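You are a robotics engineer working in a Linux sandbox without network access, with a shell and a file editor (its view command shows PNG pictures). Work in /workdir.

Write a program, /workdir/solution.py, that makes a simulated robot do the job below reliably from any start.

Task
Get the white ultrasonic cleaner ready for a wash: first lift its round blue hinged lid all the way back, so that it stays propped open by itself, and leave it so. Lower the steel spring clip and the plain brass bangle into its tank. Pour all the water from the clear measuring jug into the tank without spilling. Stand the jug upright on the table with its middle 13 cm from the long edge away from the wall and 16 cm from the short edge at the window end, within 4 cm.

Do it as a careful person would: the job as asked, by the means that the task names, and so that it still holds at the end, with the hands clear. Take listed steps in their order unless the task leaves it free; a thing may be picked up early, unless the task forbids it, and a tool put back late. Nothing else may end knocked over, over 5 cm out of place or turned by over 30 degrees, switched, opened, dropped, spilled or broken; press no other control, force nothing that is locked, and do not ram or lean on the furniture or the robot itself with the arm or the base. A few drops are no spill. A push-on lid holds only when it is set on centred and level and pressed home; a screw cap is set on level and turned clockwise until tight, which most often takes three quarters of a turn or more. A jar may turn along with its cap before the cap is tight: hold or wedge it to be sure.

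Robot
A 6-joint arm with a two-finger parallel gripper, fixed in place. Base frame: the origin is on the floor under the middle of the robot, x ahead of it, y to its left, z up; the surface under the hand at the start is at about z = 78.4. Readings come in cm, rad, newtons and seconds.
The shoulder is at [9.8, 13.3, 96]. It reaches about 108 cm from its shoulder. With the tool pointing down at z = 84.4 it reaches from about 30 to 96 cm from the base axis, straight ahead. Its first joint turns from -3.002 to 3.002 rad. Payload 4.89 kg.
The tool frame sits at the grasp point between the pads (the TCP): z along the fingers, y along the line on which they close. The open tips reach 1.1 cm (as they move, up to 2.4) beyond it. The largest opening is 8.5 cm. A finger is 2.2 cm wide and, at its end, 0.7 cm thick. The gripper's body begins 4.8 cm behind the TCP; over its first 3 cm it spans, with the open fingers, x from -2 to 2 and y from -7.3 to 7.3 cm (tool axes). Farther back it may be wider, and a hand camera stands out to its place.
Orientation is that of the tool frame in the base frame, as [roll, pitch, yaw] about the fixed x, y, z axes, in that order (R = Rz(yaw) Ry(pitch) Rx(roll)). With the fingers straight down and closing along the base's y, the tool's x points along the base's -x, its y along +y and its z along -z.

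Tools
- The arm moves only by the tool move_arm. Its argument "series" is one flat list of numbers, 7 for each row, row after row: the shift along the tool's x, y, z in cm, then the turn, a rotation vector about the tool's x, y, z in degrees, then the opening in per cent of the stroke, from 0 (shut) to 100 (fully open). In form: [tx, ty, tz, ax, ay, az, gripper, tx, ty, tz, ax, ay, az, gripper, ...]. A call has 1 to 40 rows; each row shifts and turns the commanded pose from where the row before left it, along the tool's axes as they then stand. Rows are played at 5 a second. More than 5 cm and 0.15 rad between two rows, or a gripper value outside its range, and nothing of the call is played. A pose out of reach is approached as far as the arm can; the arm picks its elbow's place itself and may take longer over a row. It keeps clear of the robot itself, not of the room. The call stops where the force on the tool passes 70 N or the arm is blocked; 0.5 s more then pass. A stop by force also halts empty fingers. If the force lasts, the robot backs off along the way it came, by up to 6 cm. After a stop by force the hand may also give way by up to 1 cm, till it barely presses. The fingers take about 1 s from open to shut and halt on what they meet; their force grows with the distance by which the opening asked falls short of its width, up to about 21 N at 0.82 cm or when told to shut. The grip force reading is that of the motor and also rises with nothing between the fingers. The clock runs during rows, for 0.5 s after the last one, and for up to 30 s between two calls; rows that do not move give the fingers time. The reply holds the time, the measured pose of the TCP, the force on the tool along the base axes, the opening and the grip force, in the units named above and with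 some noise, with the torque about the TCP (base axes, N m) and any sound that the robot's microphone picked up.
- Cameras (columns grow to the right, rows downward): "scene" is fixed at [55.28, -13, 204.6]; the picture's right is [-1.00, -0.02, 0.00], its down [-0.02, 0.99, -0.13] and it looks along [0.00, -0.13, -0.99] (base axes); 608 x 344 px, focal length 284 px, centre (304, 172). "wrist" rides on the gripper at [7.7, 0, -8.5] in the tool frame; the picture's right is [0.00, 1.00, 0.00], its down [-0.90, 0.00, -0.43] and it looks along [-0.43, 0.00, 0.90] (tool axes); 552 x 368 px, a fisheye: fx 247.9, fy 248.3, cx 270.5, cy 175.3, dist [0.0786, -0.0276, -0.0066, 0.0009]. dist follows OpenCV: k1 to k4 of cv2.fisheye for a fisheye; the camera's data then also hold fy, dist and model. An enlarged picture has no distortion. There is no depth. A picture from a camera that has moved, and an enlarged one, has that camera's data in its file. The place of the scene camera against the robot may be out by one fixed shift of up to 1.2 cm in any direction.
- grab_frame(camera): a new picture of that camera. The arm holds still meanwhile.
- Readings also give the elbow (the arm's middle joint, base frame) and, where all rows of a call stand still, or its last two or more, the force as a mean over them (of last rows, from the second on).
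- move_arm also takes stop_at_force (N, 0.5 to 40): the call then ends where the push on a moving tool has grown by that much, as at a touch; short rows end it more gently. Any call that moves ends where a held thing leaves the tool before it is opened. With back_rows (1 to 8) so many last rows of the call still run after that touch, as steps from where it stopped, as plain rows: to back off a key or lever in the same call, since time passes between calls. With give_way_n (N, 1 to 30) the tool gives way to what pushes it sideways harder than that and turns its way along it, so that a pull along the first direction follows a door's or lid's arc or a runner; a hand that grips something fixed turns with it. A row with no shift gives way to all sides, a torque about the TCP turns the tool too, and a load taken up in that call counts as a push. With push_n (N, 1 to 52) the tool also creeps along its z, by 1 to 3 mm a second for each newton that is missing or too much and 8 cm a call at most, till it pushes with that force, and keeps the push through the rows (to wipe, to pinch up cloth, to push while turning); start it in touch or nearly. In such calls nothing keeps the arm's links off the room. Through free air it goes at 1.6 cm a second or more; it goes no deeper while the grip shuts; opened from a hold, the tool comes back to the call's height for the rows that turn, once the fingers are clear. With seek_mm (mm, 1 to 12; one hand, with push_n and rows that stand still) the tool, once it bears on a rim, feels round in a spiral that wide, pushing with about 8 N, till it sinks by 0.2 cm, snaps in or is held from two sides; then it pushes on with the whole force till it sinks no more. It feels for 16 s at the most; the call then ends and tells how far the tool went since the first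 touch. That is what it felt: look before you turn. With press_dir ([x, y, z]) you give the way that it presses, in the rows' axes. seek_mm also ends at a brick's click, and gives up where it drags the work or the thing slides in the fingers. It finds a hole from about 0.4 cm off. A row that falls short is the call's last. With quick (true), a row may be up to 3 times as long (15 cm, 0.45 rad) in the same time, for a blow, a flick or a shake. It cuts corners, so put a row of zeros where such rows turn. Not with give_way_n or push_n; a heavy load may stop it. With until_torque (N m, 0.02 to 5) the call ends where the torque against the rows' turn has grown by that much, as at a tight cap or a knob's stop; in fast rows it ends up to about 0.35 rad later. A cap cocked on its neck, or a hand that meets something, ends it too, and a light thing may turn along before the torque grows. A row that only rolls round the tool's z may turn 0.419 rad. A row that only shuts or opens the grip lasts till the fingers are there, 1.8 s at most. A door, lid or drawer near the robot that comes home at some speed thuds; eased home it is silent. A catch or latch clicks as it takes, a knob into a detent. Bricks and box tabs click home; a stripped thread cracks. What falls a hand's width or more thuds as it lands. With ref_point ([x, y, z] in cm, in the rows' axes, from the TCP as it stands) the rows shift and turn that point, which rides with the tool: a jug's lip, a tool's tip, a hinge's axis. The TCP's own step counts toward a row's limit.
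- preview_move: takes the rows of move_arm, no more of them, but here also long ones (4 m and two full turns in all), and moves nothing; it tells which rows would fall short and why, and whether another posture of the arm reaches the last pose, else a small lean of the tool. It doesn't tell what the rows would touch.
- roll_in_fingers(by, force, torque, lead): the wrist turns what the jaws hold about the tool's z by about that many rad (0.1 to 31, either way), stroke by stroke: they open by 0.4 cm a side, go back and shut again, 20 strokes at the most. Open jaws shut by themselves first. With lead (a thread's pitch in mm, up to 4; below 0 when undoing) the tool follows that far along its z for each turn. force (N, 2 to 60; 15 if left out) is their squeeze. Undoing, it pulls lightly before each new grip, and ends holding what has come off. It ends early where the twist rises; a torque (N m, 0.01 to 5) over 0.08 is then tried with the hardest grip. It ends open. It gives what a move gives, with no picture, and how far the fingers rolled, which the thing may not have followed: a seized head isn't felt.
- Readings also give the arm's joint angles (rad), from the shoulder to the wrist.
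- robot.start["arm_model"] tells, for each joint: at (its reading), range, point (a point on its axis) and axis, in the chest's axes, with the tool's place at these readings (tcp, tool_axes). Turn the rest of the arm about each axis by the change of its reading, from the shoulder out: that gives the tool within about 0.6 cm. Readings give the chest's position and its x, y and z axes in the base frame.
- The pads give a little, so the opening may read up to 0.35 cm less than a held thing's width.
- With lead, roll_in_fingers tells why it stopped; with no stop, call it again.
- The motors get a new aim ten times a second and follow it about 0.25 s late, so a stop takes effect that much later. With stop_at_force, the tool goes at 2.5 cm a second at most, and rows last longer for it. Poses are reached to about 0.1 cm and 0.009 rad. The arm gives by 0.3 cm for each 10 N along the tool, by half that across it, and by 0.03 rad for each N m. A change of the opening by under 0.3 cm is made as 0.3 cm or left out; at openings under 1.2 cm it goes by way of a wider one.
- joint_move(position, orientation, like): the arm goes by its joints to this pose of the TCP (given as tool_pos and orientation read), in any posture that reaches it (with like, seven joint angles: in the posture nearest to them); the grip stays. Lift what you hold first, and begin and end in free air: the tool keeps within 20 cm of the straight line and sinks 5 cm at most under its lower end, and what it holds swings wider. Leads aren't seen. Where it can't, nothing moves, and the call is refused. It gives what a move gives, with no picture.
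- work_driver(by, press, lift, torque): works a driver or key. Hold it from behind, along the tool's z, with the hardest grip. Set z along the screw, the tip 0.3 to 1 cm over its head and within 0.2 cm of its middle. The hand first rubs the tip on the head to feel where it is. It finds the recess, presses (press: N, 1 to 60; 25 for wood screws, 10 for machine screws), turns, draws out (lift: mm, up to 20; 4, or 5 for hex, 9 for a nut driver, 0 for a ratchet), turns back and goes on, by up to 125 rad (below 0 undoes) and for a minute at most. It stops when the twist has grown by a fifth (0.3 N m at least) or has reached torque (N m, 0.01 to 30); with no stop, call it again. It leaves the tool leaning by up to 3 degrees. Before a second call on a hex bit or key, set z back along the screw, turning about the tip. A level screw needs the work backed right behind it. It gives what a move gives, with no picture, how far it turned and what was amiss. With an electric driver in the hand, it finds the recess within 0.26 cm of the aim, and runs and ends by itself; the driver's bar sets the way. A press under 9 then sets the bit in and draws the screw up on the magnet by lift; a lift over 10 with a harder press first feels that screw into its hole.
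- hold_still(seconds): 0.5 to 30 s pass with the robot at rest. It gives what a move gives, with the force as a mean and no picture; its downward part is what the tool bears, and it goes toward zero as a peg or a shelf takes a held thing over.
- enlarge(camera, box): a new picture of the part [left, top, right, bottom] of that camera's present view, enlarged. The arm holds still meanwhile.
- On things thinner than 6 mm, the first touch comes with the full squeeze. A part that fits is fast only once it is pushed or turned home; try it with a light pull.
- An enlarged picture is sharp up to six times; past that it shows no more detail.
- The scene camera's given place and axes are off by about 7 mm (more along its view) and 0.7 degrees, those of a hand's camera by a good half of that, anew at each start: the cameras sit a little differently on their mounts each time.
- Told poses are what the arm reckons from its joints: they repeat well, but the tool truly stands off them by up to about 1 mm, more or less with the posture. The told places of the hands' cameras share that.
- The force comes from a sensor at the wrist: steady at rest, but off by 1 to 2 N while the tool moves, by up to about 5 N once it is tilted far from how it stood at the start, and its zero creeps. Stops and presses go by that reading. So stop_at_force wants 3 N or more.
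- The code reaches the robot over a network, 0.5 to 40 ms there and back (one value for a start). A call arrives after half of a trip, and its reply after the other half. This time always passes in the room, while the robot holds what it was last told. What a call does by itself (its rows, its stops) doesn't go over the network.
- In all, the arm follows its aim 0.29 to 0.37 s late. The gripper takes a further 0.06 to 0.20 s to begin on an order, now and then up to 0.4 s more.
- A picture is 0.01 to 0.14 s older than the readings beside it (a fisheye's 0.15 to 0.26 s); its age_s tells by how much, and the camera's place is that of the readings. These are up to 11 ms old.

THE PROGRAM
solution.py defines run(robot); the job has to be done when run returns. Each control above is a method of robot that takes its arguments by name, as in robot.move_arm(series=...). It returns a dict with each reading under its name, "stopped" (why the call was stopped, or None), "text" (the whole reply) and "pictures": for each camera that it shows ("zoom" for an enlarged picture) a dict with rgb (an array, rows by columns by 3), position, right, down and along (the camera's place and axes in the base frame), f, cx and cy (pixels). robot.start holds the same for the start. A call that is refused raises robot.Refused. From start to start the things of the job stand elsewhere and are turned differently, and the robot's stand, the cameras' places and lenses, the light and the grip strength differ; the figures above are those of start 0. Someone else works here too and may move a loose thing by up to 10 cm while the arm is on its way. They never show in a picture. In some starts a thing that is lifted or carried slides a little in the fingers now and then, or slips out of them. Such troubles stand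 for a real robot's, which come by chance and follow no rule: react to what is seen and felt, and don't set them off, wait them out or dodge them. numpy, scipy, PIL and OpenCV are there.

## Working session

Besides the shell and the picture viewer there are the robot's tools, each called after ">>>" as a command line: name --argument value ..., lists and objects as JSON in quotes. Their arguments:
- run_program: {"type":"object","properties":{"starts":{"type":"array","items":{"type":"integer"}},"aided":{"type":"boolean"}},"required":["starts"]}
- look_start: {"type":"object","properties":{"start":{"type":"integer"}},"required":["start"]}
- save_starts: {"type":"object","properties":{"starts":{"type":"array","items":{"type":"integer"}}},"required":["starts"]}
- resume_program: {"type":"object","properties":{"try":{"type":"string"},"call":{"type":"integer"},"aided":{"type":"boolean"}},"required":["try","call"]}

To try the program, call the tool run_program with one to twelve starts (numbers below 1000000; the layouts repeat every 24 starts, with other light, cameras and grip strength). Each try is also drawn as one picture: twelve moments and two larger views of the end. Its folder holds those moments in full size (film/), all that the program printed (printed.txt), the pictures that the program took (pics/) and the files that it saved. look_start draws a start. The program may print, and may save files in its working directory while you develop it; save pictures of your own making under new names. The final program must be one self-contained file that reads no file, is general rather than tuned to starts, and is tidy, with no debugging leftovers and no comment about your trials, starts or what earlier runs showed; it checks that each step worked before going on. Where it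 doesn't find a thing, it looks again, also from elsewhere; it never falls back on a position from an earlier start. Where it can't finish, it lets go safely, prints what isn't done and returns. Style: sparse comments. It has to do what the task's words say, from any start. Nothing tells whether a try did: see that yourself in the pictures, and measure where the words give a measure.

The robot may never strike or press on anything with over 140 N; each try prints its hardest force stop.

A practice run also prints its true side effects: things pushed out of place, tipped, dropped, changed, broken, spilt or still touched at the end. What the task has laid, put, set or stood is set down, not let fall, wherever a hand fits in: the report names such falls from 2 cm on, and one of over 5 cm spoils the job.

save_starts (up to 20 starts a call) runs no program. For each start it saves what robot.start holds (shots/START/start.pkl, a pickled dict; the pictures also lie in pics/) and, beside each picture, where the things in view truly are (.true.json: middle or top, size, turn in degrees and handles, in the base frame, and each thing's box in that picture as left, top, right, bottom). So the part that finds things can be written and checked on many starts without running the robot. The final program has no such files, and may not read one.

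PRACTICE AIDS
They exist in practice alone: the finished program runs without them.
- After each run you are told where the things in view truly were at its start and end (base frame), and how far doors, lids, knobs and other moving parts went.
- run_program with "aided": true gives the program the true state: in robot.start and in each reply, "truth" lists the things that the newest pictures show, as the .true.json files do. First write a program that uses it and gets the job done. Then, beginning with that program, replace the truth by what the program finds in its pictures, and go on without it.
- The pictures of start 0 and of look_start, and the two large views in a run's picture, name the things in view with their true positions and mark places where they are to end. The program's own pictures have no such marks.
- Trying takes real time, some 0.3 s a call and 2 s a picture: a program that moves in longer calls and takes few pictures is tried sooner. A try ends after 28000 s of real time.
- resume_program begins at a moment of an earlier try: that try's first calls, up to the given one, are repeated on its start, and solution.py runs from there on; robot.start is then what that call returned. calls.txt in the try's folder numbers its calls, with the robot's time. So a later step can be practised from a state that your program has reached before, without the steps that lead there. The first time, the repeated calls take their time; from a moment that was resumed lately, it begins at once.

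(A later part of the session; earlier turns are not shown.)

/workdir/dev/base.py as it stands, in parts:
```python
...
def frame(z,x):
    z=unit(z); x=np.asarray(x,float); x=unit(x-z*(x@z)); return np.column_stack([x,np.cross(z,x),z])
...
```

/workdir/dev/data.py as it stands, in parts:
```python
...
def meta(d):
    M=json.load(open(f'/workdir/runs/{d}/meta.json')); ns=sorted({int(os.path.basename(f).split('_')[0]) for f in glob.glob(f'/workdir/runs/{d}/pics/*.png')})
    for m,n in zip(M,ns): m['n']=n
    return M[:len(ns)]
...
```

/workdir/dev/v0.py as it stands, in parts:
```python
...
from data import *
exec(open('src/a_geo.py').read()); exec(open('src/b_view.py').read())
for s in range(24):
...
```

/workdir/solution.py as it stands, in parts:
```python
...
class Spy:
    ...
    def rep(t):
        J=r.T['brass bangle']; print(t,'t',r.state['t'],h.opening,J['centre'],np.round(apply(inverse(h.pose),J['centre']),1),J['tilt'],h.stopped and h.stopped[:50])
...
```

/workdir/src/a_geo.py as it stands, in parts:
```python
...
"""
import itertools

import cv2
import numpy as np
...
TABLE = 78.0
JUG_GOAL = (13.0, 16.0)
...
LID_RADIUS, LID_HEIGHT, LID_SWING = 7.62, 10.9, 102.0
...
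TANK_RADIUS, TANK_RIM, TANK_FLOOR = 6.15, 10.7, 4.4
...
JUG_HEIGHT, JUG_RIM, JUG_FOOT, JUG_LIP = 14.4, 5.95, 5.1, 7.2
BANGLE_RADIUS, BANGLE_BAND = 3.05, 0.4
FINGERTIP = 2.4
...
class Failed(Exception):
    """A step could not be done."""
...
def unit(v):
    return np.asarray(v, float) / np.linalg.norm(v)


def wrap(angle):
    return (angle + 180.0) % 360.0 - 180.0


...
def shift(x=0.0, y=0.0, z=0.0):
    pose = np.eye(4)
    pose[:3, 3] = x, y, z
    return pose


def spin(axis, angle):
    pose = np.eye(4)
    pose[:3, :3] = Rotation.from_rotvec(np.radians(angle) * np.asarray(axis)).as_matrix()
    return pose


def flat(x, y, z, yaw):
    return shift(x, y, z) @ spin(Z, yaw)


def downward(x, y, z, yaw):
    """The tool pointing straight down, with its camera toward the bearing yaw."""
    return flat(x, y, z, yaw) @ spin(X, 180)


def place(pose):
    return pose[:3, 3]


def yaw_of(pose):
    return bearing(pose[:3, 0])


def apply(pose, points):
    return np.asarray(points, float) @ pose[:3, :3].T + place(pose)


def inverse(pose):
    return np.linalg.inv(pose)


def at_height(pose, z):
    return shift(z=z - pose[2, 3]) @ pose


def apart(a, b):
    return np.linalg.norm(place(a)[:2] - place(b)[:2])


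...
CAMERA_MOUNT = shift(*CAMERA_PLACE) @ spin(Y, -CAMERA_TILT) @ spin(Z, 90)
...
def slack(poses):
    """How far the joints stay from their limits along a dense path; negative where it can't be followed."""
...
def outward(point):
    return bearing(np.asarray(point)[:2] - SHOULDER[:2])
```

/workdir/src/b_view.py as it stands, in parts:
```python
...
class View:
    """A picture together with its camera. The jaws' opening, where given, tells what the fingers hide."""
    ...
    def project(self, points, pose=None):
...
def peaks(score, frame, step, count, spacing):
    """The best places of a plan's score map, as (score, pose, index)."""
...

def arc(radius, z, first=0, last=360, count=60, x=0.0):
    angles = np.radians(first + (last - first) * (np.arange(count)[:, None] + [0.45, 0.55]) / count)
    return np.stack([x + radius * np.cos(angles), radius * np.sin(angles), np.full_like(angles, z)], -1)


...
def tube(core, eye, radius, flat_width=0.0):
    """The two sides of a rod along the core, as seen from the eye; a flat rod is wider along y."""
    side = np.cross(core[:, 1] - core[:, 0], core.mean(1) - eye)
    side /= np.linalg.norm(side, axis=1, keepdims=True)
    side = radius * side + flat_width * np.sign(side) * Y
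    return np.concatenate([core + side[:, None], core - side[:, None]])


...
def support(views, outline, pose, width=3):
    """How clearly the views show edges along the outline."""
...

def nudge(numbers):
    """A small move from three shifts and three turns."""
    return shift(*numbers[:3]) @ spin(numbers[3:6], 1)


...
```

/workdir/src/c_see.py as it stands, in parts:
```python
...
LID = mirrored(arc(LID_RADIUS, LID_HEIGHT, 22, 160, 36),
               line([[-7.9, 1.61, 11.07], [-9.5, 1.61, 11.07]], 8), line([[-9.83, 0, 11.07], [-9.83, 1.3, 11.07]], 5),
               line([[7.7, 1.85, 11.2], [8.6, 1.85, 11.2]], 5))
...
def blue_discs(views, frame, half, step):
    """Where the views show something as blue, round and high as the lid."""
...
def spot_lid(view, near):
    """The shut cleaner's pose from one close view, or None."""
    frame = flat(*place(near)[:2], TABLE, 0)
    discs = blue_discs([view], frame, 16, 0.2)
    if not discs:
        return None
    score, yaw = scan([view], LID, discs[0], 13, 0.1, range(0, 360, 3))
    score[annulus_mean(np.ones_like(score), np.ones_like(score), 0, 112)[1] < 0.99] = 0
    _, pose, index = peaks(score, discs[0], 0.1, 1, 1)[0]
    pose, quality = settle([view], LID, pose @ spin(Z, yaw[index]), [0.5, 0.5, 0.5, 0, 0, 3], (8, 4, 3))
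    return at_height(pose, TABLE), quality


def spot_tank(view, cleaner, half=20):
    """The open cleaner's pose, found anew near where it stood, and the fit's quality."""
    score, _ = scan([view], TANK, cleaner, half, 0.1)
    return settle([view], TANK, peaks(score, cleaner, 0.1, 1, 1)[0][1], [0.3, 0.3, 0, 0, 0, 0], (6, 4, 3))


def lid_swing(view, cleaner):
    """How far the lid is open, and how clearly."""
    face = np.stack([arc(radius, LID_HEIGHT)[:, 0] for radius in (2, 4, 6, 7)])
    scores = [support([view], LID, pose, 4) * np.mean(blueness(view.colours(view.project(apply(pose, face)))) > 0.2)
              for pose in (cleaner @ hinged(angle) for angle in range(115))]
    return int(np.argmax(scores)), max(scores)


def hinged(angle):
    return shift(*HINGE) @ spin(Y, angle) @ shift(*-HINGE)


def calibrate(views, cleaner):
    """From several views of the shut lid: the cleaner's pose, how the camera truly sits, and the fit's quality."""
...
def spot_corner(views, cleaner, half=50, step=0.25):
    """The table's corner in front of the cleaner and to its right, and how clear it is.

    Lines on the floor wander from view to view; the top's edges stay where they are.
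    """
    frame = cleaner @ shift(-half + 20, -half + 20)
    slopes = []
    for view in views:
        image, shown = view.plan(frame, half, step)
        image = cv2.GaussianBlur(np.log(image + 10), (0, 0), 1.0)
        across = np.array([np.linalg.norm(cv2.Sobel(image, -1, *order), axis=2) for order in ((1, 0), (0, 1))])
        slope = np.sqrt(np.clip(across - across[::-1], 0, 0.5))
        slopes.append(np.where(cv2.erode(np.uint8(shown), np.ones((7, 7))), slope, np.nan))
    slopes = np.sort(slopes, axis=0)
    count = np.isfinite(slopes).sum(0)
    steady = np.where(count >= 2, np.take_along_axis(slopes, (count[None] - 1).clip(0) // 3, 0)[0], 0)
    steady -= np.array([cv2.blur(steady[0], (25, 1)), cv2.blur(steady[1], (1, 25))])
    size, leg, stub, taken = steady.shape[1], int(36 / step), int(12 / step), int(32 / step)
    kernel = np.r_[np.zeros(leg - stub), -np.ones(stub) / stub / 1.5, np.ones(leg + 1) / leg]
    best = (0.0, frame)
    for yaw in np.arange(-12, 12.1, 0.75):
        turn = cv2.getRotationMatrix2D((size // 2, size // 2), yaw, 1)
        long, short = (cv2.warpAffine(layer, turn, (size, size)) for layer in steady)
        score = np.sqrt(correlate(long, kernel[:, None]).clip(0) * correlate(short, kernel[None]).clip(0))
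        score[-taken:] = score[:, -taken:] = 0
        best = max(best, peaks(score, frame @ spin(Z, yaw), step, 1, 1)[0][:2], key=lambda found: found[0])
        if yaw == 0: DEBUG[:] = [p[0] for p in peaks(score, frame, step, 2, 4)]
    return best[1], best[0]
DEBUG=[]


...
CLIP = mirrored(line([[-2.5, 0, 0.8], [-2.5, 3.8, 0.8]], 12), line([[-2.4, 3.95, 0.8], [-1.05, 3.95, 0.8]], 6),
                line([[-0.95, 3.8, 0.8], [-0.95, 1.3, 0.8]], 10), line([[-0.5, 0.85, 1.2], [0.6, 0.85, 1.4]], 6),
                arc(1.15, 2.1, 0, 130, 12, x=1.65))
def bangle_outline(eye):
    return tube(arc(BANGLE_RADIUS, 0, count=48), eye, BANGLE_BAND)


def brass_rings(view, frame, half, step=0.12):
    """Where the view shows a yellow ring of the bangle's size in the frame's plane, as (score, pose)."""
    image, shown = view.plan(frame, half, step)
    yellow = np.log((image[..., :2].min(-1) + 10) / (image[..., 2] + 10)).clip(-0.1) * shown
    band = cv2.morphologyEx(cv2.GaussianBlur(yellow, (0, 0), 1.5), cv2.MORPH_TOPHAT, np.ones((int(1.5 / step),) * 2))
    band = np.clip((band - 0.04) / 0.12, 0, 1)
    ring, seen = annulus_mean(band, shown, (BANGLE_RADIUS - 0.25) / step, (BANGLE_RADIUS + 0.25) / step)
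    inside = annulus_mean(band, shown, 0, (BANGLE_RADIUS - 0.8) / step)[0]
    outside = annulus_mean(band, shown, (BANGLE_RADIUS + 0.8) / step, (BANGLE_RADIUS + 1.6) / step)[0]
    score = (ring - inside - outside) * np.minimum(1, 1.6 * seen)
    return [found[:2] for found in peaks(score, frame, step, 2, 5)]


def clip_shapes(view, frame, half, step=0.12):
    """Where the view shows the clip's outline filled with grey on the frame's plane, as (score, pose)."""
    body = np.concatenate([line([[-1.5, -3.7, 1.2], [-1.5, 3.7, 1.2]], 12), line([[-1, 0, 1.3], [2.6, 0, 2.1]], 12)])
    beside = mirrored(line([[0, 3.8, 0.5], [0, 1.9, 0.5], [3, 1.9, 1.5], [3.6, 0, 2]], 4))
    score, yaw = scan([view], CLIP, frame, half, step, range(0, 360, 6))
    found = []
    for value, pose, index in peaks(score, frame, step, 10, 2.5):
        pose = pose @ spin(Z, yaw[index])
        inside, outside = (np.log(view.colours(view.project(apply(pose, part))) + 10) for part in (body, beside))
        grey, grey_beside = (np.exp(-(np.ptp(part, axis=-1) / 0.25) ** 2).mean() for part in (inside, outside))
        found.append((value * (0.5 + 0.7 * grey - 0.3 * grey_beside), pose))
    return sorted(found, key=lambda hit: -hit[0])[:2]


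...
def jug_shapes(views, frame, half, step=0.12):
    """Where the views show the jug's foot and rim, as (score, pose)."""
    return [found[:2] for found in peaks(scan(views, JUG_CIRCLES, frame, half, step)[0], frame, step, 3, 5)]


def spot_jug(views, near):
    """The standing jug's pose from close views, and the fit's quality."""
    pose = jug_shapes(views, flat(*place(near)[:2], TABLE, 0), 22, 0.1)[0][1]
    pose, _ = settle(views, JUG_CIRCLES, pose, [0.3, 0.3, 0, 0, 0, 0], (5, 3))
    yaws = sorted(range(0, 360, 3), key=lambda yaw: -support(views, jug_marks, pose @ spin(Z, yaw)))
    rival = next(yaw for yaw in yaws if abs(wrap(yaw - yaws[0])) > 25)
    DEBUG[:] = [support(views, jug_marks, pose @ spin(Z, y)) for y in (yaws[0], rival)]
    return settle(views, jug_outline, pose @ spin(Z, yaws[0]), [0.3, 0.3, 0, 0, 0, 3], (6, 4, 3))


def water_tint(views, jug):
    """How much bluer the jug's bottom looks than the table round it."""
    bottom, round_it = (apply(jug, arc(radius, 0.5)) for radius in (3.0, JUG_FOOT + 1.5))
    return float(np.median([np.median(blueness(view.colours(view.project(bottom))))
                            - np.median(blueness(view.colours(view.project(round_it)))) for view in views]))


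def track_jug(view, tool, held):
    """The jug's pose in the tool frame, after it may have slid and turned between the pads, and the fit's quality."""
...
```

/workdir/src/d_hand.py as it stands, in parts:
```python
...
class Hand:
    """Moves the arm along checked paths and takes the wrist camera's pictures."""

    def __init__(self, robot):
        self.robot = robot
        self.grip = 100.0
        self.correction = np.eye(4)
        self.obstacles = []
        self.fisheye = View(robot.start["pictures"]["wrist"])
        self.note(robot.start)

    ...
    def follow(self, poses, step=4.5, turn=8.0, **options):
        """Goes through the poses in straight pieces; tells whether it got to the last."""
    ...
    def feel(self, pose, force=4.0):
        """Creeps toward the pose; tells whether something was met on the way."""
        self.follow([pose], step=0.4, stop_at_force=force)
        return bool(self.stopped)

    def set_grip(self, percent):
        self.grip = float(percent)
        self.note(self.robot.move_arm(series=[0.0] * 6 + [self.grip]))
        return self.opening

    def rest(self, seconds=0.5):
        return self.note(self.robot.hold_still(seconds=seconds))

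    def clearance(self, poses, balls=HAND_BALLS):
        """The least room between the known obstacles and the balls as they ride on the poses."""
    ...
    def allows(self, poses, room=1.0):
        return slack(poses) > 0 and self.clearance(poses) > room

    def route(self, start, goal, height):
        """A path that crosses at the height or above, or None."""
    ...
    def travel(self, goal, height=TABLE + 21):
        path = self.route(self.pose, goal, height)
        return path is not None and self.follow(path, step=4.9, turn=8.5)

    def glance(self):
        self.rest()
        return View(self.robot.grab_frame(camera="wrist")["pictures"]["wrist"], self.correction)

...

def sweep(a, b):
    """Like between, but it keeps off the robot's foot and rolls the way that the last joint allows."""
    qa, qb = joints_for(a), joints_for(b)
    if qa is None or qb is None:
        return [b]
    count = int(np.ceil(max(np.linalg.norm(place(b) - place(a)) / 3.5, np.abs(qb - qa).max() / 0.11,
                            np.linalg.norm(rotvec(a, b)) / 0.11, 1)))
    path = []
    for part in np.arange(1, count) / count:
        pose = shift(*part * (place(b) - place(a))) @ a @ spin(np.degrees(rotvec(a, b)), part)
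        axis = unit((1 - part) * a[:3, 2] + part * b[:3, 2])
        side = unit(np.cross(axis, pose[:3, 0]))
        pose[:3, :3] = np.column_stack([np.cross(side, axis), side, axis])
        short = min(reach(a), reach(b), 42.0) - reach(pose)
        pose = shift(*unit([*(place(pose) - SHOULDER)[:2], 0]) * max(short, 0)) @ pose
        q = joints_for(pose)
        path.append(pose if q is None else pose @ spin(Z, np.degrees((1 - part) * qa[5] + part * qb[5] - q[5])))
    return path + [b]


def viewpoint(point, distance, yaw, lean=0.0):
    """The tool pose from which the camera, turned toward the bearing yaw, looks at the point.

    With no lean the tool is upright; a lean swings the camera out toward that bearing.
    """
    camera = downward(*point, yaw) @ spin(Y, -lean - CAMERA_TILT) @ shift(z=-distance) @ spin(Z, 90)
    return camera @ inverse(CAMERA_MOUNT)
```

```bash
cd /workdir && python - <<'EOF'
s=open('src/b_view.py').read()
s=s.replace('''def nudge(''','''def meeting(eyes, points):
    """The point nearest to the lines of sight from the eyes through the points."""
    across = [np.eye(3) - np.outer(ray, ray) for ray in (unit(point - eye) for eye, point in zip(eyes, points))]
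    return np.linalg.solve(sum(across) + 1e-4 * np.eye(3),
                           sum(a @ eye for a, eye in zip(across, eyes)) + 1e-4 * np.mean(points, 0))


def nudge(''')
s=s.replace("def arc(radius, z, first=0, last=360, count=60, x=0.0):","def arc(radius, z, first=0, last=360, count=60, x=0.0):")
open('src/b_view.py','w').write(s)

s=open('src/d_hand.py').read()
a=s.index('    def glance(self):'); b=s.index('def sweep(')
s=s[:a]+'''    def face(self, point, distance, yaw, lean=0.0):
        """Brings the camera to look at the point, as nearly from the given side as the arm can."""
        changes = itertools.product((0, 20, -20, 45, -45, 90, -90), (0, 8, -8, 16, -16, 25, 35))
        for turn, more in sorted(changes, key=lambda change: abs(change[0]) / 2 + abs(change[1])):
            pose = viewpoint(point, distance, yaw + turn, lean + more)
            pose = at_height(pose, max(pose[2, 3], TABLE + 16))
            if slack([pose]) > 0.05 and self.clearance([pose]) > 1.5 and self.route(self.pose, pose, TABLE + 21):
                return self.travel(pose)
        return False

    def glance(self):
        self.rest()
        return View(self.robot.grab_frame(camera="wrist")["pictures"]["wrist"], self.correction, self.opening)

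    def enlarge(self, middle, half):
        middle = np.clip(middle, half, np.array(self.fisheye.image.shape[1::-1]) - half)
        box = [int(edge) for edge in (*(middle - half), *(middle + half))]
        return View(self.robot.enlarge(camera="wrist", box=box)["pictures"]["zoom"], self.correction, self.opening)

    def look(self, point, radius):
        """An enlarged picture of what lies within the radius round the point."""
        self.rest()
        camera = self.pose @ CAMERA_MOUNT
        half = np.clip(self.fisheye.lens["f"] * np.arctan(radius / np.linalg.norm(point - place(camera))), 40, 170)
        return self.enlarge(self.fisheye.project(point, camera), half)

    def look_wide(self):
        """Two enlarged pictures that span the view ahead of the fingertips."""
        self.rest()
        return [self.enlarge([self.fisheye.lens["cx"] + side, 0], 115) for side in (-82, 82)]

    def look_from(self, sides, point, radius):
        """Enlarged pictures from those of the sides (distance, yaw, lean) that it gets to; yaw 0 is the robot's side."""
        return [self.look(point, radius) for distance, yaw, lean in sides
                if self.face(point, distance, outward(point) + 180 + yaw, lean)]


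'''+s[b:]
s=s.replace('''    def __init__(self, robot):
        self.robot = robot
        self.grip = 100.0''','''    def __init__(self, robot):
        self.robot = robot
        self.grip = 100.0''')
open('src/d_hand.py','w').write(s)

s=open('src/c_see.py').read()
s=s.replace("        if yaw == 0: DEBUG[:] = [p[0] for p in peaks(score, frame, step, 2, 4)]\n","").replace("DEBUG=[]\n","")
s=s.replace("""    rival = next(yaw for yaw in yaws if abs(wrap(yaw - yaws[0])) > 25)
    DEBUG[:] = [support(views, jug_marks, pose @ spin(Z, y)) for y in (yaws[0], rival)]
""","")
s=s.replace("    yaws = sorted(range(0, 360, 3), key=lambda yaw: -support(views, jug_marks, pose @ spin(Z, yaw)))\n","    yaw = max(range(0, 360, 3), key=lambda yaw: support(views, jug_marks, pose @ spin(Z, yaw)))\n").replace("spin(Z, yaws[0])","spin(Z, yaw)")
s=s.replace("-np.ones(stub) / stub / 1.5","-np.ones(stub) / stub")
s=s.replace("tube(arc(BANGLE_RADIUS, 0, count=48)","tube(arc(BANGLE_RADIUS, BANGLE_BAND, count=48)")
s=s.replace("""in the frame's plane, as (score, pose).\"\"\"
    image, shown = view.plan(frame, half, step)""","""on the frame's plane, as (score, pose).\"\"\"
    image, shown = view.plan(frame @ shift(z=BANGLE_BAND), half, step)""")
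s=s.replace('''"""The shut cleaner's pose from one close view, or None."""''','''"""The shut cleaner's pose from one close view, and the fit's quality."""''')
s=s.replace("""    if not discs:
        return None
""","""    if not discs:
        return frame, 0.0
""")
open('src/c_see.py','w').write(s)
s=open('src/a_geo.py').read()
s=s.replace("import itertools\n","import itertools\nfrom collections import namedtuple\n")
open('src/a_geo.py','w').write(s)
EOF
cat > src/e_task.py <<'EOF'


# ---------------------------------------------------------------- how things are held

# jaws: the opening for taking it, in per cent; width: what the jaws read on it; in_tank: the TCP's place for setting it in.
Piece = namedtuple("Piece", "name sightings outline spread grasps jaws width in_tank")


def clip_grasps(clip, cleaner):
    clip = flat(*place(clip), yaw_of(clip))
    return [clip @ downward(1.6, 0, FINGERTIP, yaw) for yaw in (180, 0)]


def bangle_grasps(bangle, cleaner):
    bangle = flat(*place(bangle), yaw_of(cleaner))
    return [bangle @ spin(Z, angle) @ downward(BANGLE_RADIUS, 0, FINGERTIP, 90)
            for angle in (90, 60, 120, 30, 150, 0, 180, -30, -60)]


SPRING_CLIP = Piece("clip", clip_shapes, CLIP, [0.4, 0.4, 0.4, 0, 0, 3], clip_grasps, 55, (1.5, 2.7), (1.7, -0.5))
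BANGLE = Piece("bangle", brass_rings, bangle_outline, [0.4, 0.4, 0.4, 4, 4, 0], bangle_grasps, 35, (0.5, 1.5), (0.6, 2.1))

JUG_BALLS = np.array([[0, 0, 5.6, 5.6], [0, 0, 11, 6.3], [-8.5, 0, 11, 2.5], [-8.5, 0, 7, 2.5], [6, 0, 13.5, 1.5]])
JUG_MIDDLE = np.array([-0.7, 0.0, JUG_HEIGHT / 2])
JUG_LIFT = 13.5


def tab_grasp(cleaner, angle):
    """The tool on the lid's tab; the tab rolls between the pads, so the tool turns less than the lid."""
    pinch = apply(cleaner @ hinged(angle), [-8.95, 0, 11.05])
    return downward(*pinch, yaw_of(cleaner) + 180) @ spin(Y, angle / 4 - 40) @ shift(0.4, 0, -1.9)


def rim_grasp(angle, lean, side, depth=2.8):
    """The tool astride the jug's wall, in the jug's frame."""
    wall = spin(Z, angle) @ shift(JUG_RIM - 0.06 * depth, 0, JUG_HEIGHT - depth) @ spin(Y, 3.5)
    return wall @ spin(X, lean) @ downward(0, 0, 0, 90 * side)


def pouring(cleaner, heading, tilt):
    """The jug at this tilt; its lip comes down over the tank as its foot swings up."""
    back = np.interp(tilt, [0, 55], [5.0, 2.0])
    height = np.interp(tilt, [0, 30, 55, 75], [JUG_HEIGHT + JUG_LIFT, 22.5, 16.7, 13.5])
    lip = cleaner @ shift(-0.7) @ spin(Z, heading) @ shift(-back, 0, height)
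    return lip @ spin(Y, tilt) @ shift(-JUG_LIP, 0, -JUG_HEIGHT)


def upright_path(stops, swing):
    """Upright poses through the stops, which turn by the swing once they are under way."""
    points = [place(stops[0])]
    for stop in stops[1:]:
        count = int(np.ceil(max(np.linalg.norm(place(stop) - points[-1]) / 3.0, 1)))
        points += list(np.linspace(points[-1], place(stop), count + 1)[1:])
    covered = np.r_[0, np.cumsum(np.linalg.norm(np.diff(points, axis=0)[:, :2], axis=1))]
    parts = np.interp(covered, [min(10.0, covered[-1] / 3), covered[-1] + 1e-9], [0, 1])
    return [flat(*point, yaw_of(stops[0]) + swing * part) for point, part in zip(points, parts)]


# ---------------------------------------------------------------- the job

class Job:
    def __init__(self, robot):
        self.hand = Hand(robot)
        self.first_views = [View(robot.start["pictures"]["scene"]), self.hand.fisheye]
        self.cleaner = self.table = self.jug = None
        self.survey = []
        self.held_jug = None

    # ---- finding things

    def find_cleaner(self):
        hand, views = self.hand, self.first_views
        for side in (0, -40, 40, None):
            for disc in blue_discs(views, shift(50, 0, TABLE), 70, 0.4):
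                if self.measure_cleaner(disc):
                    return
            if side is not None and hand.face(apply(spin(Z, side), [55, 0, TABLE]), 55, side + 180, -10):
                views = [hand.glance()]
        raise Failed("the cleaner's blue lid was not found")

    def measure_cleaner(self, near):
        """Takes the shut lid's place from several sides, which also shows how the camera sits."""
        hand = self.hand
        hand.set_grip(100)
        views = hand.look_from([(40, 0, 0)], apply(near, [0, 0, LID_HEIGHT]), 14)
        cleaner, quality = spot_lid(views[0], near) if views else (None, 0)
        if quality < 0.55:
            return False
        sides = [(25, -80, 0), (27, 0, 15), (25, 80, 0), (32, 80, -15), (25, -160, 0)]
        views += hand.look_from(sides, apply(cleaner, [0, 0, LID_HEIGHT]), 12.5)
        cleaner, correction, quality = calibrate(views, cleaner)
        if quality < 0.72 or len(views) < 4:
            return False
        hand.correction = correction
        self.note_cleaner(cleaner, 0)
        return True

    def note_cleaner(self, cleaner, swing):
        self.cleaner = cleaner
        self.hand.obstacles = [(cleaner, LID_RADIUS, LID_HEIGHT), (cleaner @ shift(-7), 6.0, 6.0),
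                               (cleaner @ hinged(swing) @ shift(-0.5, 0, LID_HEIGHT - 0.6), 8.2, 1.0)]

    def find_table(self):
        """The cleaner has its back to the wall; the window end is on the right of one who faces it."""
        corner, views = self.cleaner @ shift(-30, -30), []
        for _ in range(4):
            for turn, distance, lean in ((-35, 52, 5), (5, 44, 18), (35, 56, 0)):
                if self.hand.face(apply(corner, [8, -8, 0]), distance, yaw_of(corner) + 90 + turn, lean):
                    views.append(self.hand.glance())
            if len(views) < 3:
                continue
            before, (corner, clearness) = corner, spot_corner(views, self.cleaner)
            if len(views) > 3 and clearness > 0.12 and apart(before, corner) < 1:
                self.table = corner
                return
        raise Failed("the table's corner was not found")

    def look_over_table(self, start):
        self.hand.set_grip(100)
        self.survey = []
        for along in np.arange(start, 125, 29):
            if self.hand.face(apply(self.table, [32, along, 0]), 47, yaw_of(self.table) + 90, -12):
                self.survey += self.hand.look_wide()

    def search(self, name, sightings, locate, near=None):
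        """Looks for a thing where it was last seen, then wherever the table shows its like."""
        found = None if near is None else locate(near)
        for start in (None if near is None and self.survey else 4, 18, -4):
            if found is not None:
                break
            if start is not None:
                self.look_over_table(start)
            hits = [hit for view in self.survey for hit in sightings(view, ground_seen(view), 30)]
            tried = []
            for _, pose in sorted(hits, key=lambda hit: -hit[0]):
                if found is None and len(tried) < 3 and all(apart(pose, other) > 5 for other in tried):
                    tried.append(pose)
                    found = locate(pose)
        if found is None:
            raise Failed(f"the {name} was not found")
        return found

    def locate_piece(self, piece, near):
        self.hand.set_grip(100)
        views = self.hand.look_from([(34, -35, -5), (34, 35, -5)], place(near), 14)
        hits = [piece.sightings(view, flat(*place(near)[:2], TABLE + 0.3, 0), 18, 0.1)[0] for view in views]
        if len(hits) < 2 or min(score for score, _ in hits) < 0.5:
            return None
        middle = meeting([place(view.pose) for view in views], [place(pose) for _, pose in hits])
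        pose, quality = settle(views, piece.outline, flat(*middle, yaw_of(hits[0][1])), piece.spread)
        return pose if quality > 0.45 and -1 < pose[2, 3] - TABLE < 13 else None

    def locate_jug(self, near):
        self.hand.set_grip(100)
        for _ in range(2):
            views = self.hand.look_from([(36, 0, -10), (36, -45, 10), (36, 45, 10)], apply(near, [0, 0, 9]), 14)
            if len(views) < 2:
                return None
            jug, quality = spot_jug(views, near)
            if quality > 0.5 and apart(jug, near) < 6:
                self.jug_views = views
                return jug
            near = jug
        return None

    def find_jug(self):
        self.jug = self.search("jug", lambda view, *area: jug_shapes([view], *area), self.locate_jug, self.jug)

    def check_tank(self, view):
        """Follows the open cleaner if it has been shifted; tells whether the view shows its tank."""
        cleaner, quality = spot_tank(view, self.cleaner)
        if quality > 0.55 and apart(cleaner, self.cleaner) > (0 if quality > 0.8 else 1):
            self.note_cleaner(cleaner, LID_SWING)
        return quality > 0.55

    # ---- the lid

    def lid_is_open(self):
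        hand, middle = self.hand, apply(self.cleaner, [2, 0, 15])
        hand.set_grip(100)
        for distance, lean in ((36, 15), (42, 8)):
            if hand.face(middle, distance, yaw_of(self.cleaner) + 180, lean):
                view = hand.look(middle, 15)
                if self.check_tank(view):
                    swing, clearness = lid_swing(view, self.cleaner)
                    if swing > LID_SWING - 9 and clearness > 0.35:
                        return True
        return False

    def open_lid(self):
        hand = self.hand
        for _ in range(4):
            grasp = tab_grasp(self.cleaner, 0)
            hand.set_grip(55)
            if hand.travel(grasp @ shift(z=-6)) and self.lid_in_place() and not hand.feel(grasp, 5):
                if 2.7 < hand.set_grip(0) < 3.6:
                    hand.follow([tab_grasp(self.cleaner, angle) for angle in [*range(3, 97, 3), 98, 99.5, 101, LID_SWING]])
                    self.note_cleaner(self.cleaner, LID_SWING)
                hand.set_grip(55)
            hand.follow([hand.pose @ shift(z=-6)])
            if self.lid_is_open():
                return
            if not self.measure_cleaner(self.cleaner):
                break
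        raise Failed("the lid does not stand open")

    def lid_in_place(self):
        view = self.hand.look(apply(self.cleaner, [-3, 0, LID_HEIGHT]), 9)
        pose, quality = settle([view], LID, self.cleaner, [0.3, 0.3, 0, 0, 0, 1])
        return quality > 0.35 and apart(pose, self.cleaner) < 0.6

    # ---- the clip and the bangle

    def put_in(self, piece):
        lying = None
        for _ in range(6):
            lying = self.search(piece.name, piece.sightings, lambda near: self.locate_piece(piece, near), lying)
            if apart(lying, self.cleaner) < TANK_RADIUS:
                return
            if self.take(piece, lying):
                lowered = self.lower_in(piece)
                lying = at_height(self.hand.pose, TABLE)
                if self.hand.opening > piece.width[0] and not lowered:
                    self.let_go()
                elif self.tank_holds(piece):
                    if not lowered:
                        print(f"The {piece.name} slipped from the fingers into the tank.")
                    return
        raise Failed(f"the {piece.name} could not be brought into the tank")

    def take(self, piece, lying):
        hand = self.hand
        grasp = next((pose for pose in piece.grasps(lying, self.cleaner) if hand.allows([pose, shift(z=12) @ pose])), None)
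        if grasp is None:
            raise Failed(f"the {piece.name} lies out of reach")
        hand.set_grip(piece.jaws)
        if not (hand.travel(shift(z=12) @ grasp) and hand.follow([shift(z=4) @ grasp])):
            return False
        score, seen = piece.sightings(hand.look(place(lying), 6), lying, 7, 0.08)[0]
        if score < 0.4 or apart(seen, lying) > 0.6:
            return False
        hand.follow([shift(z=1.5) @ grasp])
        hand.feel(shift(z=-1.2) @ grasp)
        if hand.pose[2, 3] < grasp[2, 3] + 0.6 and piece.width[0] < hand.set_grip(0) < piece.width[1]:
            if hand.follow([shift(z=3) @ hand.pose], step=1.5) and hand.opening > piece.width[0]:
                return True
        hand.set_grip(piece.jaws)
        hand.follow([shift(z=6) @ hand.pose])
        return False

    def lower_in(self, piece):
        """Carries the held piece round the open lid and sets it on the tank's floor."""
        hand = self.hand

        def over_tank(height):
            return self.cleaner @ downward(*piece.in_tank, height, 180)

        ahead, aside, _ = place(inverse(self.cleaner) @ hand.pose)
        stops = [self.cleaner @ downward(-1, np.clip(aside, -20, 20), 17, 180)] * bool(ahead > -1) + [over_tank(17)]
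        if not all(hand.travel(stop, TABLE + 17) for stop in stops):
            return False
        if not self.check_tank(hand.look(apply(self.cleaner, [0, 0, TANK_RIM]), 10)):
            return False
        if not hand.follow([over_tank(17), over_tank(13)]):
            return False
        hand.feel(over_tank(TANK_FLOOR + FINGERTIP - 0.6))
        lowered = hand.opening > piece.width[0] and hand.pose[2, 3] < TABLE + TANK_RIM
        if lowered:
            hand.follow([shift(z=0.15) @ hand.pose])
            hand.set_grip((hand.opening + 1.2) / 0.085)
        hand.follow([over_tank(17)], step=2.5)
        return lowered

    def tank_holds(self, piece):
        hand, mouth = self.hand, apply(self.cleaner, [0, 0, 8])
        hand.follow([at_height(hand.pose, max(hand.pose[2, 3], TABLE + 17))])
        hand.set_grip(100)
        for lean in (-10, -22):
            if hand.face(mouth, 30, yaw_of(self.cleaner) + 180, lean):
                view = hand.look(mouth, 9)
                self.check_tank(view)
                score, pose = piece.sightings(view, self.cleaner @ shift(z=TANK_FLOOR + 0.3), 8, 0.08)[0]
                if score > 0.42 and apart(pose, self.cleaner) < TANK_RADIUS - 2:
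                    return True
        return False

    # ---- the jug

    def jug_way(self, start, goal, grasp, via=()):
        """A path for the jug, up and across to over the goal, and the joints' slack on it."""
        stops = [start, at_height(start, TABLE + JUG_LIFT), *via, at_height(goal, TABLE + JUG_LIFT)]
        swing = wrap(yaw_of(goal) - yaw_of(start))
        for way in (swing, swing - np.sign(swing) * 360):
            path = upright_path(stops, way)
            tools = [pose @ grasp for pose in path]
            room = slack(tools + [goal @ grasp])
            if room > 0 and min(self.hand.clearance(tools), self.hand.clearance(path, JUG_BALLS)) > 1:
                return path[1:], room
        return None, -1.0

    def plan_pour(self):
        """A grasp from which the jug can be poured as it stands, with the heading and the way there; or None."""
        best, plan = 0.15, None
        via = [self.cleaner @ shift(-8, np.clip(place(inverse(self.cleaner) @ self.jug)[1], -20, 20), JUG_LIFT)]
        for lean, heading in itertools.product((28, 20), (-90, -100)):
            grasp = rim_grasp(-90, lean, -1)
            path, room = self.jug_way(self.jug, pouring(self.cleaner, heading, 0), grasp, via)
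            room = min(room, 0.3, slack([pouring(self.cleaner, heading, tilt) @ grasp for tilt in range(0, 111, 10)]))
            if room > best:
                best, plan = room, (grasp, heading, path)
        return plan

    def move_jug(self, goals):
        """Stands the jug at one of the goals, by the grasp that suits the arm best."""
        best, plan = -9.0, None
        angles, leans = (-130, -110, -90, -65, 65, 90, 110, 130), (0, -15, 15, -30, 30)
        for angle, lean, side in itertools.product(angles, leans, (1, -1)):
            grasp = rim_grasp(angle, lean, side)
            if slack([self.jug @ grasp, shift(z=JUG_LIFT) @ self.jug @ grasp]) > 0:
                for rank, goal in enumerate(goals):
                    path, room = self.jug_way(self.jug, goal, grasp)
                    score = min(room, 0.4) - abs(lean) / 300 - abs(abs(angle) - 90) / 400 - rank / 20
                    if path and score > best:
                        best, plan = score, (grasp, path)
        if plan is None:
            raise Failed("the jug stands out of reach")
        if self.take_jug(plan[0]):
            self.carry_jug(plan[1])
            self.set_jug_down()

    def take_jug(self, grasp):
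        hand, pose = self.hand, self.jug @ grasp
        hand.set_grip(55)
        if not hand.travel(shift(z=7) @ pose):
            return False
        view = hand.look(apply(self.jug, JUG_MIDDLE), 13)
        seen, quality = settle([view], jug_outline, self.jug, [0.4, 0.4, 0, 0, 0, 2])
        if quality < 0.42 or apart(seen, self.jug) > 0.8:
            return False
        if not hand.feel(pose) and 0.3 < hand.set_grip(0) < 1.5:
            self.held_jug = inverse(grasp)
            if hand.follow([shift(z=2) @ pose], step=0.7) and hand.opening > 0.3:
                return True
        self.held_jug = None
        hand.set_grip(55)
        hand.follow([shift(z=8) @ pose], step=2.5)
        return False

    def watch_jug(self):
        """Sees how the jug now sits in the fingers, and gives its pose."""
        hand = self.hand
        if hand.opening < 0.2:
            self.held_jug = None
            raise Failed("the jug slipped out of the fingers")
        view = hand.look(apply(hand.pose @ self.held_jug, JUG_MIDDLE), 13)
        held, quality = track_jug(view, hand.pose, self.held_jug)
        if quality > 0.42:
            self.held_jug = held
        self.jug = hand.pose @ self.held_jug
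        return self.jug

    def steer_jug(self, poses, **pace):
        """Takes the held jug through the poses, as far as the arm can; tells whether it got to the last."""
        tools = [pose @ inverse(self.held_jug) for pose in poses]
        tools = list(itertools.takewhile(lambda tool: slack([tool]) > -0.03, tools))
        arrived = bool(tools) and self.hand.follow(tools, **pace) and len(tools) == len(poses)
        self.watch_jug()
        return arrived

    def carry_jug(self, path):
        for part in np.array_split(path, len(path) // 9 + 1):
            if not self.steer_jug(list(part), step=3.2, turn=6):
                raise Failed("the jug's way is barred")

    def set_jug_down(self):
        hand = self.hand
        spot = flat(*place(self.jug)[:2], TABLE, yaw_of(self.jug))
        self.steer_jug([shift(z=3) @ spot], step=2.5)
        hand.follow([shift(z=2.2) @ spot @ inverse(self.held_jug)], step=2.5, turn=3)
        if not hand.feel(shift(z=-4.5) @ hand.pose, 3.5):
            raise Failed("the jug found no footing")
        self.jug, self.held_jug = spot, None
        hand.set_grip(50)
        hand.follow([shift(z=8) @ hand.pose], step=2.5)

    def pour(self, heading):
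        """Tips the held jug over the tank and rights it; tells whether it was tipped far enough to run dry."""
        def tipped(tilts):
            poses = [pouring(self.cleaner, heading, tilt) for tilt in tilts]
            return [pose for pose in poses if apply(pose @ inverse(self.held_jug), [0, 0, -25])[2] > TABLE + 18]

        self.check_tank(self.hand.look(apply(self.cleaner, [0, 0, TANK_RIM]), 12))
        for first, last, step in ((0, 30, 3), (30, 55, 2), (55, 72, 0.75), (72, 84, 0.75), (84, 96, 0.75), (96, 115, 2)):
            poses = tipped(np.arange(first, last + 0.1, step))
            if not (poses and self.steer_jug(poses)):
                break
        steepest = np.degrees(np.arccos(self.jug[2, 2]))
        self.hand.rest(3)
        for tilts in np.array_split(np.linspace(steepest - 3, 0, 24), 2):
            self.steer_jug([pouring(self.cleaner, heading, tilt) for tilt in tilts])
        return steepest > 100

    def jug_spot(self, along, turn=0.0):
        """The jug at its distance from the long edge, spout toward the window."""
        return self.table @ flat(JUG_GOAL[0], along, 0, turn - 90) @ shift(*-JUG_MIDDLE[:2])

    def bring_jug_forward(self):
        start = flat(*place(self.jug)[:2], self.jug[2, 3], yaw_of(self.jug))
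        for turn in (0, 30, -30, 60, -60):
            path, _ = self.jug_way(start, self.jug_spot(JUG_GOAL[1], turn), inverse(self.held_jug),
                                   [self.cleaner @ shift(-16, 6, JUG_LIFT)])
            if path:
                self.carry_jug(path)
                return self.set_jug_down()
        raise Failed("the jug can't be brought to the table's front")

    def empty_jug(self):
        self.find_jug()
        for _ in range(6):
            plan, dry = self.plan_pour(), False
            if plan is None:
                self.move_jug([self.jug_spot(JUG_GOAL[1] + 14, turn) for turn in (0, -35, 35)])
            elif self.take_jug(plan[0]):
                self.carry_jug(plan[2])
                dry = self.pour(plan[1])
                self.bring_jug_forward()
            self.find_jug()
            if dry and water_tint(self.jug_views, self.jug) < 0.14:
                return
        raise Failed("the jug still holds water")

    def stand_jug(self):
        for tolerance in (1.8, 1.8, 2.5, 3.5):
            miss = np.linalg.norm(apply(inverse(self.table) @ self.jug, JUG_MIDDLE)[:2] - JUG_GOAL)
            if miss < tolerance:
                return
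            turn = yaw_of(inverse(self.table) @ self.jug) + 90
            self.move_jug([self.jug_spot(JUG_GOAL[1], turn)])
            self.find_jug()
        raise Failed("the jug does not stand at its place")

    # ---- the end

    def check_lid(self):
        if not self.lid_is_open():
            raise Failed("the lid no longer stands open")

    def let_go(self):
        """Sets down what the fingers hold, on the free front of the table if it can, and draws back."""
        hand = self.hand
        if self.held_jug is not None:
            try:
                self.bring_jug_forward()
            except Failed:
                pass
        elif hand.grip == 0 and hand.opening > 0.3 and self.table is not None:
            hand.travel(self.table @ downward(14, 38, 8, 180), TABLE + 17)
        if hand.grip == 0 and hand.opening > 0.3:
            hand.feel(shift(z=-25) @ hand.pose)
        hand.set_grip(max(hand.grip, 45))
        hand.follow([shift(z=8) @ hand.pose], step=2.5)


def run(robot):
    job = Job(robot)
    steps = [("opening the lid", [job.find_cleaner, job.find_table, job.open_lid]),
             ("lowering the clip into the tank", [lambda: job.put_in(SPRING_CLIP)]),
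             ("lowering the bangle into the tank", [lambda: job.put_in(BANGLE)]),
             ("pouring the water", [job.empty_jug]),
             ("standing the jug at its place", [job.stand_jug]),
             ("seeing that the lid stays open", [job.check_lid])]
    for done, (_, actions) in enumerate(steps):
        try:
            for action in actions:
                action()
        except (Failed, robot.Refused) as trouble:
            job.let_go()
            print(f"Stopped: {trouble}. Not done: {', '.join(name for name, _ in steps[done:])}.")
            return
    print("Done: the lid stands open, the clip, the bangle and the water are in the tank, and the jug is at its place.")
EOF
cat >> src/b_view.py <<'EOF'


def ground_seen(view):
    """A frame on the table where the view's middle meets it."""
    eye, along = place(view.pose), view.pose[:3, 2]
    return shift(*eye + along * (TABLE - eye[2]) / along[2])
EOF
cat > src/spy.py <<'EOF'


import json as _json, sys as _sys, traceback as _tb
_LOG = open('log.txt', 'w')
def _fmt(x):
    if isinstance(x, np.ndarray) and x.shape == (4, 4): return '<%.2f %.2f %.2f y%.1f t%.0f>' % (*x[:3, 3], yaw_of(x), np.degrees(np.arccos(np.clip(x[2, 2], -1, 1))))
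    if isinstance(x, (float, np.floating)): return '%.2f' % x
    if isinstance(x, (tuple, list)): return '(' + ' '.join(_fmt(y) for y in x[:3]) + ')'
    return str(x)[:60]
def LOG(*a): _LOG.write(' '.join(x if isinstance(x, str) else _fmt(x) for x in a) + '\n'); _LOG.flush()
def _where():
    f = _sys._getframe(); names = []
    while f:
        if isinstance(f.f_locals.get('self'), Job) and not f.f_code.co_name.startswith(('<', '_')):
            p = f.f_locals.get('piece'); names.append(f.f_code.co_name + (':' + p.name if p else ''))
        f = f.f_back
    return names[0] if names else ''
def _traced(fn, name):
    def _w(*a, **k):
        r = fn(*a, **k); LOG('   ', name, '@' + _where(), r); return r
    return _w
for _n in 'spot_lid calibrate spot_tank lid_swing spot_corner spot_jug water_tint track_jug'.split(): globals()[_n] = _traced(globals()[_n], _n)
_settle = settle
def settle(*a, **k):
    r = _settle(*a, **k)
    if _sys._getframe(1).f_code.co_name in ('lid_in_place', 'locate_piece', 'take_jug'): LOG('    settle @' + _where(), r, 'moved', float(apart(r[0], a[2])))
    return r
SPRING_CLIP = SPRING_CLIP._replace(sightings=_traced(clip_shapes, 'clip_shapes')); BANGLE = BANGLE._replace(sightings=_traced(brass_rings, 'brass_rings'))
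for _n in 'measure_cleaner locate_piece locate_jug lid_is_open lid_in_place take lower_in tank_holds take_jug pour move_jug let_go'.split(): setattr(Job, _n, _traced(getattr(Job, _n), '=' + _n))
def _failing(fn, name):
    def _w(*a, **k):
        r = fn(*a, **k)
        if not r: LOG('!!', name, '@' + _where(), a[1], a[0].stopped)
        return r
    return _w
for _n in ('face', 'travel'): setattr(Hand, _n, _failing(getattr(Hand, _n), _n))
class Spy:
    def __init__(s, robot):
        s.r = robot; s.start = robot.start; s.Refused = robot.Refused; s.T = {}; s.n = 0; s.meta = []; s.last = {}; s.state = robot.start
        s.take(robot.start, 'start')
    def close(s): _json.dump(s.meta, open('meta.json', 'w'))
    def take(s, rep, name):
        if 'tool_pos' in rep: s.state = rep
        for t in rep.get('truth') or []:
            t = dict(t); old = s.T.get(t['name'])
            t['c0'] = old['c0'] if old else t['centre']; s.T[t['name']] = t
        pose = shift(*s.state['tool_pos']); pose[:3, :3] = Rotation.from_euler('xyz', s.state['orientation']).as_matrix()
        tag = _where()
        line = '  [%d %s t%.1f %s op %.2f]' % (s.n, name + ':' + tag, s.state['t'], s.state['tool_pos'], s.state['opening'])
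        if rep.get('stopped'): line += ' stopped: ' + rep['stopped']
        for k in rep:
            if 'joints allow' not in k and 'times;' not in k and k not in ('stopped','text','t','tool_pos','orientation','ft_force','torque','opening','grip_force','joint angles','elbow','chest position','chest axes','pictures','arm_model','truth','taken','mean force'): line += ' %s=%s' % (k, rep[k])
        for t in rep.get('truth') or []:
            if t['name'] in ('spring clip', 'brass bangle', 'water jug', 'lid of the ultrasonic cleaner', 'ultrasonic cleaner'):
                now = (t['centre'], t.get('yaw'), t.get('tilt'), t.get('now'))
                if s.last.get(t['name']) != now:
                    line += '\n        %s %s yaw %s tilt %s now %s | in tool %s' % (t['name'][:14], *now, np.round(apply(inverse(pose), t['centre']), 1)); s.last[t['name']] = now
        _LOG.write(line + '\n'); _LOG.flush()
        if rep.get('pictures'): s.meta.append(dict(n=s.n, tag=tag, kind=list(rep['pictures']), pose=pose.tolist(), opening=s.state['opening'], correction=_HAND[0].correction.tolist() if _HAND else None, truth={k: dict(v) for k, v in s.T.items()}))
        s.n += 1
        return rep
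    def __getattr__(s, name):
        return lambda **kw: s.take(getattr(s.r, name)(**kw), name)
_HAND = []; _init = Hand.__init__
def _hinit(self, robot): _init(self, robot); _HAND.append(self)
Hand.__init__ = _hinit
_run = run
def run(robot):
    spy = Spy(robot)
    try: _run(spy)
    finally: spy.close()
EOF
cat > build.sh <<'EOF'
#!/bin/sh
cd /workdir && cat src/a_geo.py src/b_view.py src/c_see.py src/d_hand.py src/e_task.py > final.py && cat final.py ${1:+src/$1.py} > solution.py && python -m py_compile solution.py && wc -l solution.py
EOF
chmod +x build.sh; sed -i 's/self.fisheye = View(robot.start\["pictures"\]\["wrist"\])/self.fisheye = View(robot.start["pictures"]["wrist"], opening=robot.start["opening"])/' src/d_hand.py; ./build.sh spy
```

```text
1266 solution.py
```

>>> run_program --starts '[8,14]' --aided true

```text
start 8: the program ran to its end; ended at 402 s after 242 calls; force stops 0; side effects: none; picture: runs/017_start8/film.png
truly, at the start (base frame, cm): lid of the ultrasonic cleaner middle [62.9, -29.0, 89.0], turned to -0.0 degrees (shut 0.0, open 102.0); ultrasonic cleaner middle [61.6, -29.0, 83.3], turned -90.0 degrees; brass bangle middle [25.8, -17.4, 78.4], turned 6.0 degrees; water jug middle [72.1, -48.1, 85.2], turned -151.0 degrees; work table middle [62.5, 20.0, 39.0], turned -90.0 degrees
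truly, at the end (base frame, cm): lid of the ultrasonic cleaner middle [72.8, -29.0, 97.2], turned to 102.0 degrees (shut 0.0, open 102.0); ultrasonic cleaner middle [61.6, -29.0, 83.3], turned -90.0 degrees; brass bangle middle [25.8, -17.4, 78.4], turned 6.0 degrees; water jug middle [72.1, -48.1, 85.2], turned -151.0 degrees; work table middle [62.5, 20.0, 39.0], turned -90.0 degrees; lid middle [51.5, -44.0, 87.4], turned -90.0 degrees; lid middle [51.5, -53.5, 87.4], turned -90.0 degrees; jar of wooden beads middle [51.5, -44.0, 82.9], turned -90.0 degrees; jar of turquoise glass beads middle [51.5, -53.5, 82.9], turned -90.0 degrees; start key of the ultrasonic cleaner middle [53.3, -29.0, 83.1], slid to -0.0 (shut 0.0, open 0.2); weighing cup middle [51.5, -63.0, 81.8], turned -90.0 degrees; bead scale tare button middle [50.4, -14.0, 80.3], slid to -0.0 (shut 0.0, open 0.2)
truly, parts that move: lid of the ultrasonic cleaner turns from 0 (shut) to 102 (open) degrees: -0 at the start, -0 to 102 on the way, 102 at the end; start key of the ultrasonic cleaner slides from 0 (shut) to 2 (open) mm: -0 at the start, -0 to -0 on the way, -0 at the end; bead scale tare button slides from 0 (shut) to 2 (open) mm: -0 at the start, -0 to -0 on the way, -0 at the end; desk lamp switch slides from 0 (shut) to 2 (open) mm: -0 at the start, -0 to -0 on the way, -0 at the end; jaw of the spring clip turns from 0 (shut) to 32 (open) degrees: -0 at the start, -0 to -0 on the way, -0 at the end; lid of the ink pad turns from 0 (shut) to 180 (open) degrees: 180 at the start, 180 to 180 on the way, 180 at the end; start key of the UV lamp slides from 0 (shut) to 2 (open) mm: -0 at the start, -0 to -0 on the way, -0 at the end; plate of the turning stand turns from 0 (shut) to 360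 (open) degrees: -0 at the start, -0 to -0 on the way, -0 at the end
Stopped: the bangle was not found. Not done: lowering the bangle into the tank, pouring the water, standing the jug at its place, seeing that the lid stays open.

start 14: the program ran to its end; ended at 763 s after 474 calls; force stops 2, the hardest at 86 N; side effects: jug tipped; picture: runs/017_start14/film.png
truly, at the start (base frame, cm): lid of the ultrasonic cleaner middle [65.0, 31.1, 89.0], turned to -0.0 degrees (shut 0.0, open 102.0); ultrasonic cleaner middle [64.1, 30.1, 83.3], turned -45.0 degrees; brass bangle middle [44.3, 17.3, 78.4], turned -111.0 degrees; water jug middle [91.2, 19.0, 85.2], turned -42.0 degrees; work table middle [30.0, 65.4, 39.0], turned -45.0 degrees
truly, at the end (base frame, cm): lid of the ultrasonic cleaner middle [72.0, 38.0, 97.2], turned to 102.0 degrees (shut 0.0, open 102.0); ultrasonic cleaner middle [64.1, 30.1, 83.3], turned -45.0 degrees; water jug middle [65.8, 19.7, 91.1], turned 155.0 degrees; work table middle [30.0, 65.4, 39.0], turned -45.0 degrees; start key of the UV lamp middle [-4.3, 91.2, 86.9], slid to -0.0 (shut 0.0, open 0.2); UV resin lamp middle [-5.0, 96.2, 82.4], turned -45.0 degrees; tray of the UV lamp middle [-7.1, 94.0, 80.2], slid to 0.0 (shut 0.0, open 9.2); trinket dish middle [7.0, 77.8, 79.6], turned -45.0 degrees; order card middle [16.9, 88.4, 78.4], turned -45.0 degrees; rubber stamp middle [24.0, 94.8, 82.3], turned -45.0 degrees; mould of teal resin gel middle [5.6, 107.5, 78.8], turned -45.0 degrees; wide silver ring middle [15.9, 79.6, 78.7], turned -45.0 degrees; blue tape measure middle [26.2, 75.2, 79.3], its own corners [[26.6, 75.5, 78.7], [26.3, 76.7, 78.7], [26.2, 76.8, 80.0], [26.6, 75.5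, 80.0]], 14% lying open; ink pad middle [29.6, 101.8, 79.0], turned -45.0 degrees; lever of the embossing press middle [-26.6, 115.2, 101.5], turned to -0.0 degrees (shut 0.0, open 76.0); mould of pink resin gel middle [-20.9, 99.3, 78.8], turned -45.0 degrees
truly, parts that move: lid of the ultrasonic cleaner turns from 0 (shut) to 102 (open) degrees: -0 at the start, -0 to 102 on the way, 102 at the end; start key of the ultrasonic cleaner slides from 0 (shut) to 2 (open) mm: -0 at the start, -0 to -0 on the way, -0 at the end; bead scale tare button slides from 0 (shut) to 2 (open) mm: -0 at the start, -0 to -0 on the way, -0 at the end; desk lamp switch slides from 0 (shut) to 2 (open) mm: -0 at the start, -0 to -0 on the way, -0 at the end; jaw of the spring clip turns from 0 (shut) to 32 (open) degrees: -0 at the start, -0 to -0 on the way, -0 at the end; lid of the ink pad turns from 0 (shut) to 180 (open) degrees: 180 at the start, 180 to 180 on the way, 180 at the end; start key of the UV lamp slides from 0 (shut) to 2 (open) mm: -0 at the start, -0 to -0 on the way, -0 at the end; tray of the UV lamp slides from 0 (shut) to 92 (open) mm: 0 at the start, 0 to 0 on the way, 0 at the end
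Stopped: the jug was not found. Not done: pouring the water, standing the jug at its place, seeing that the lid stays open.
```

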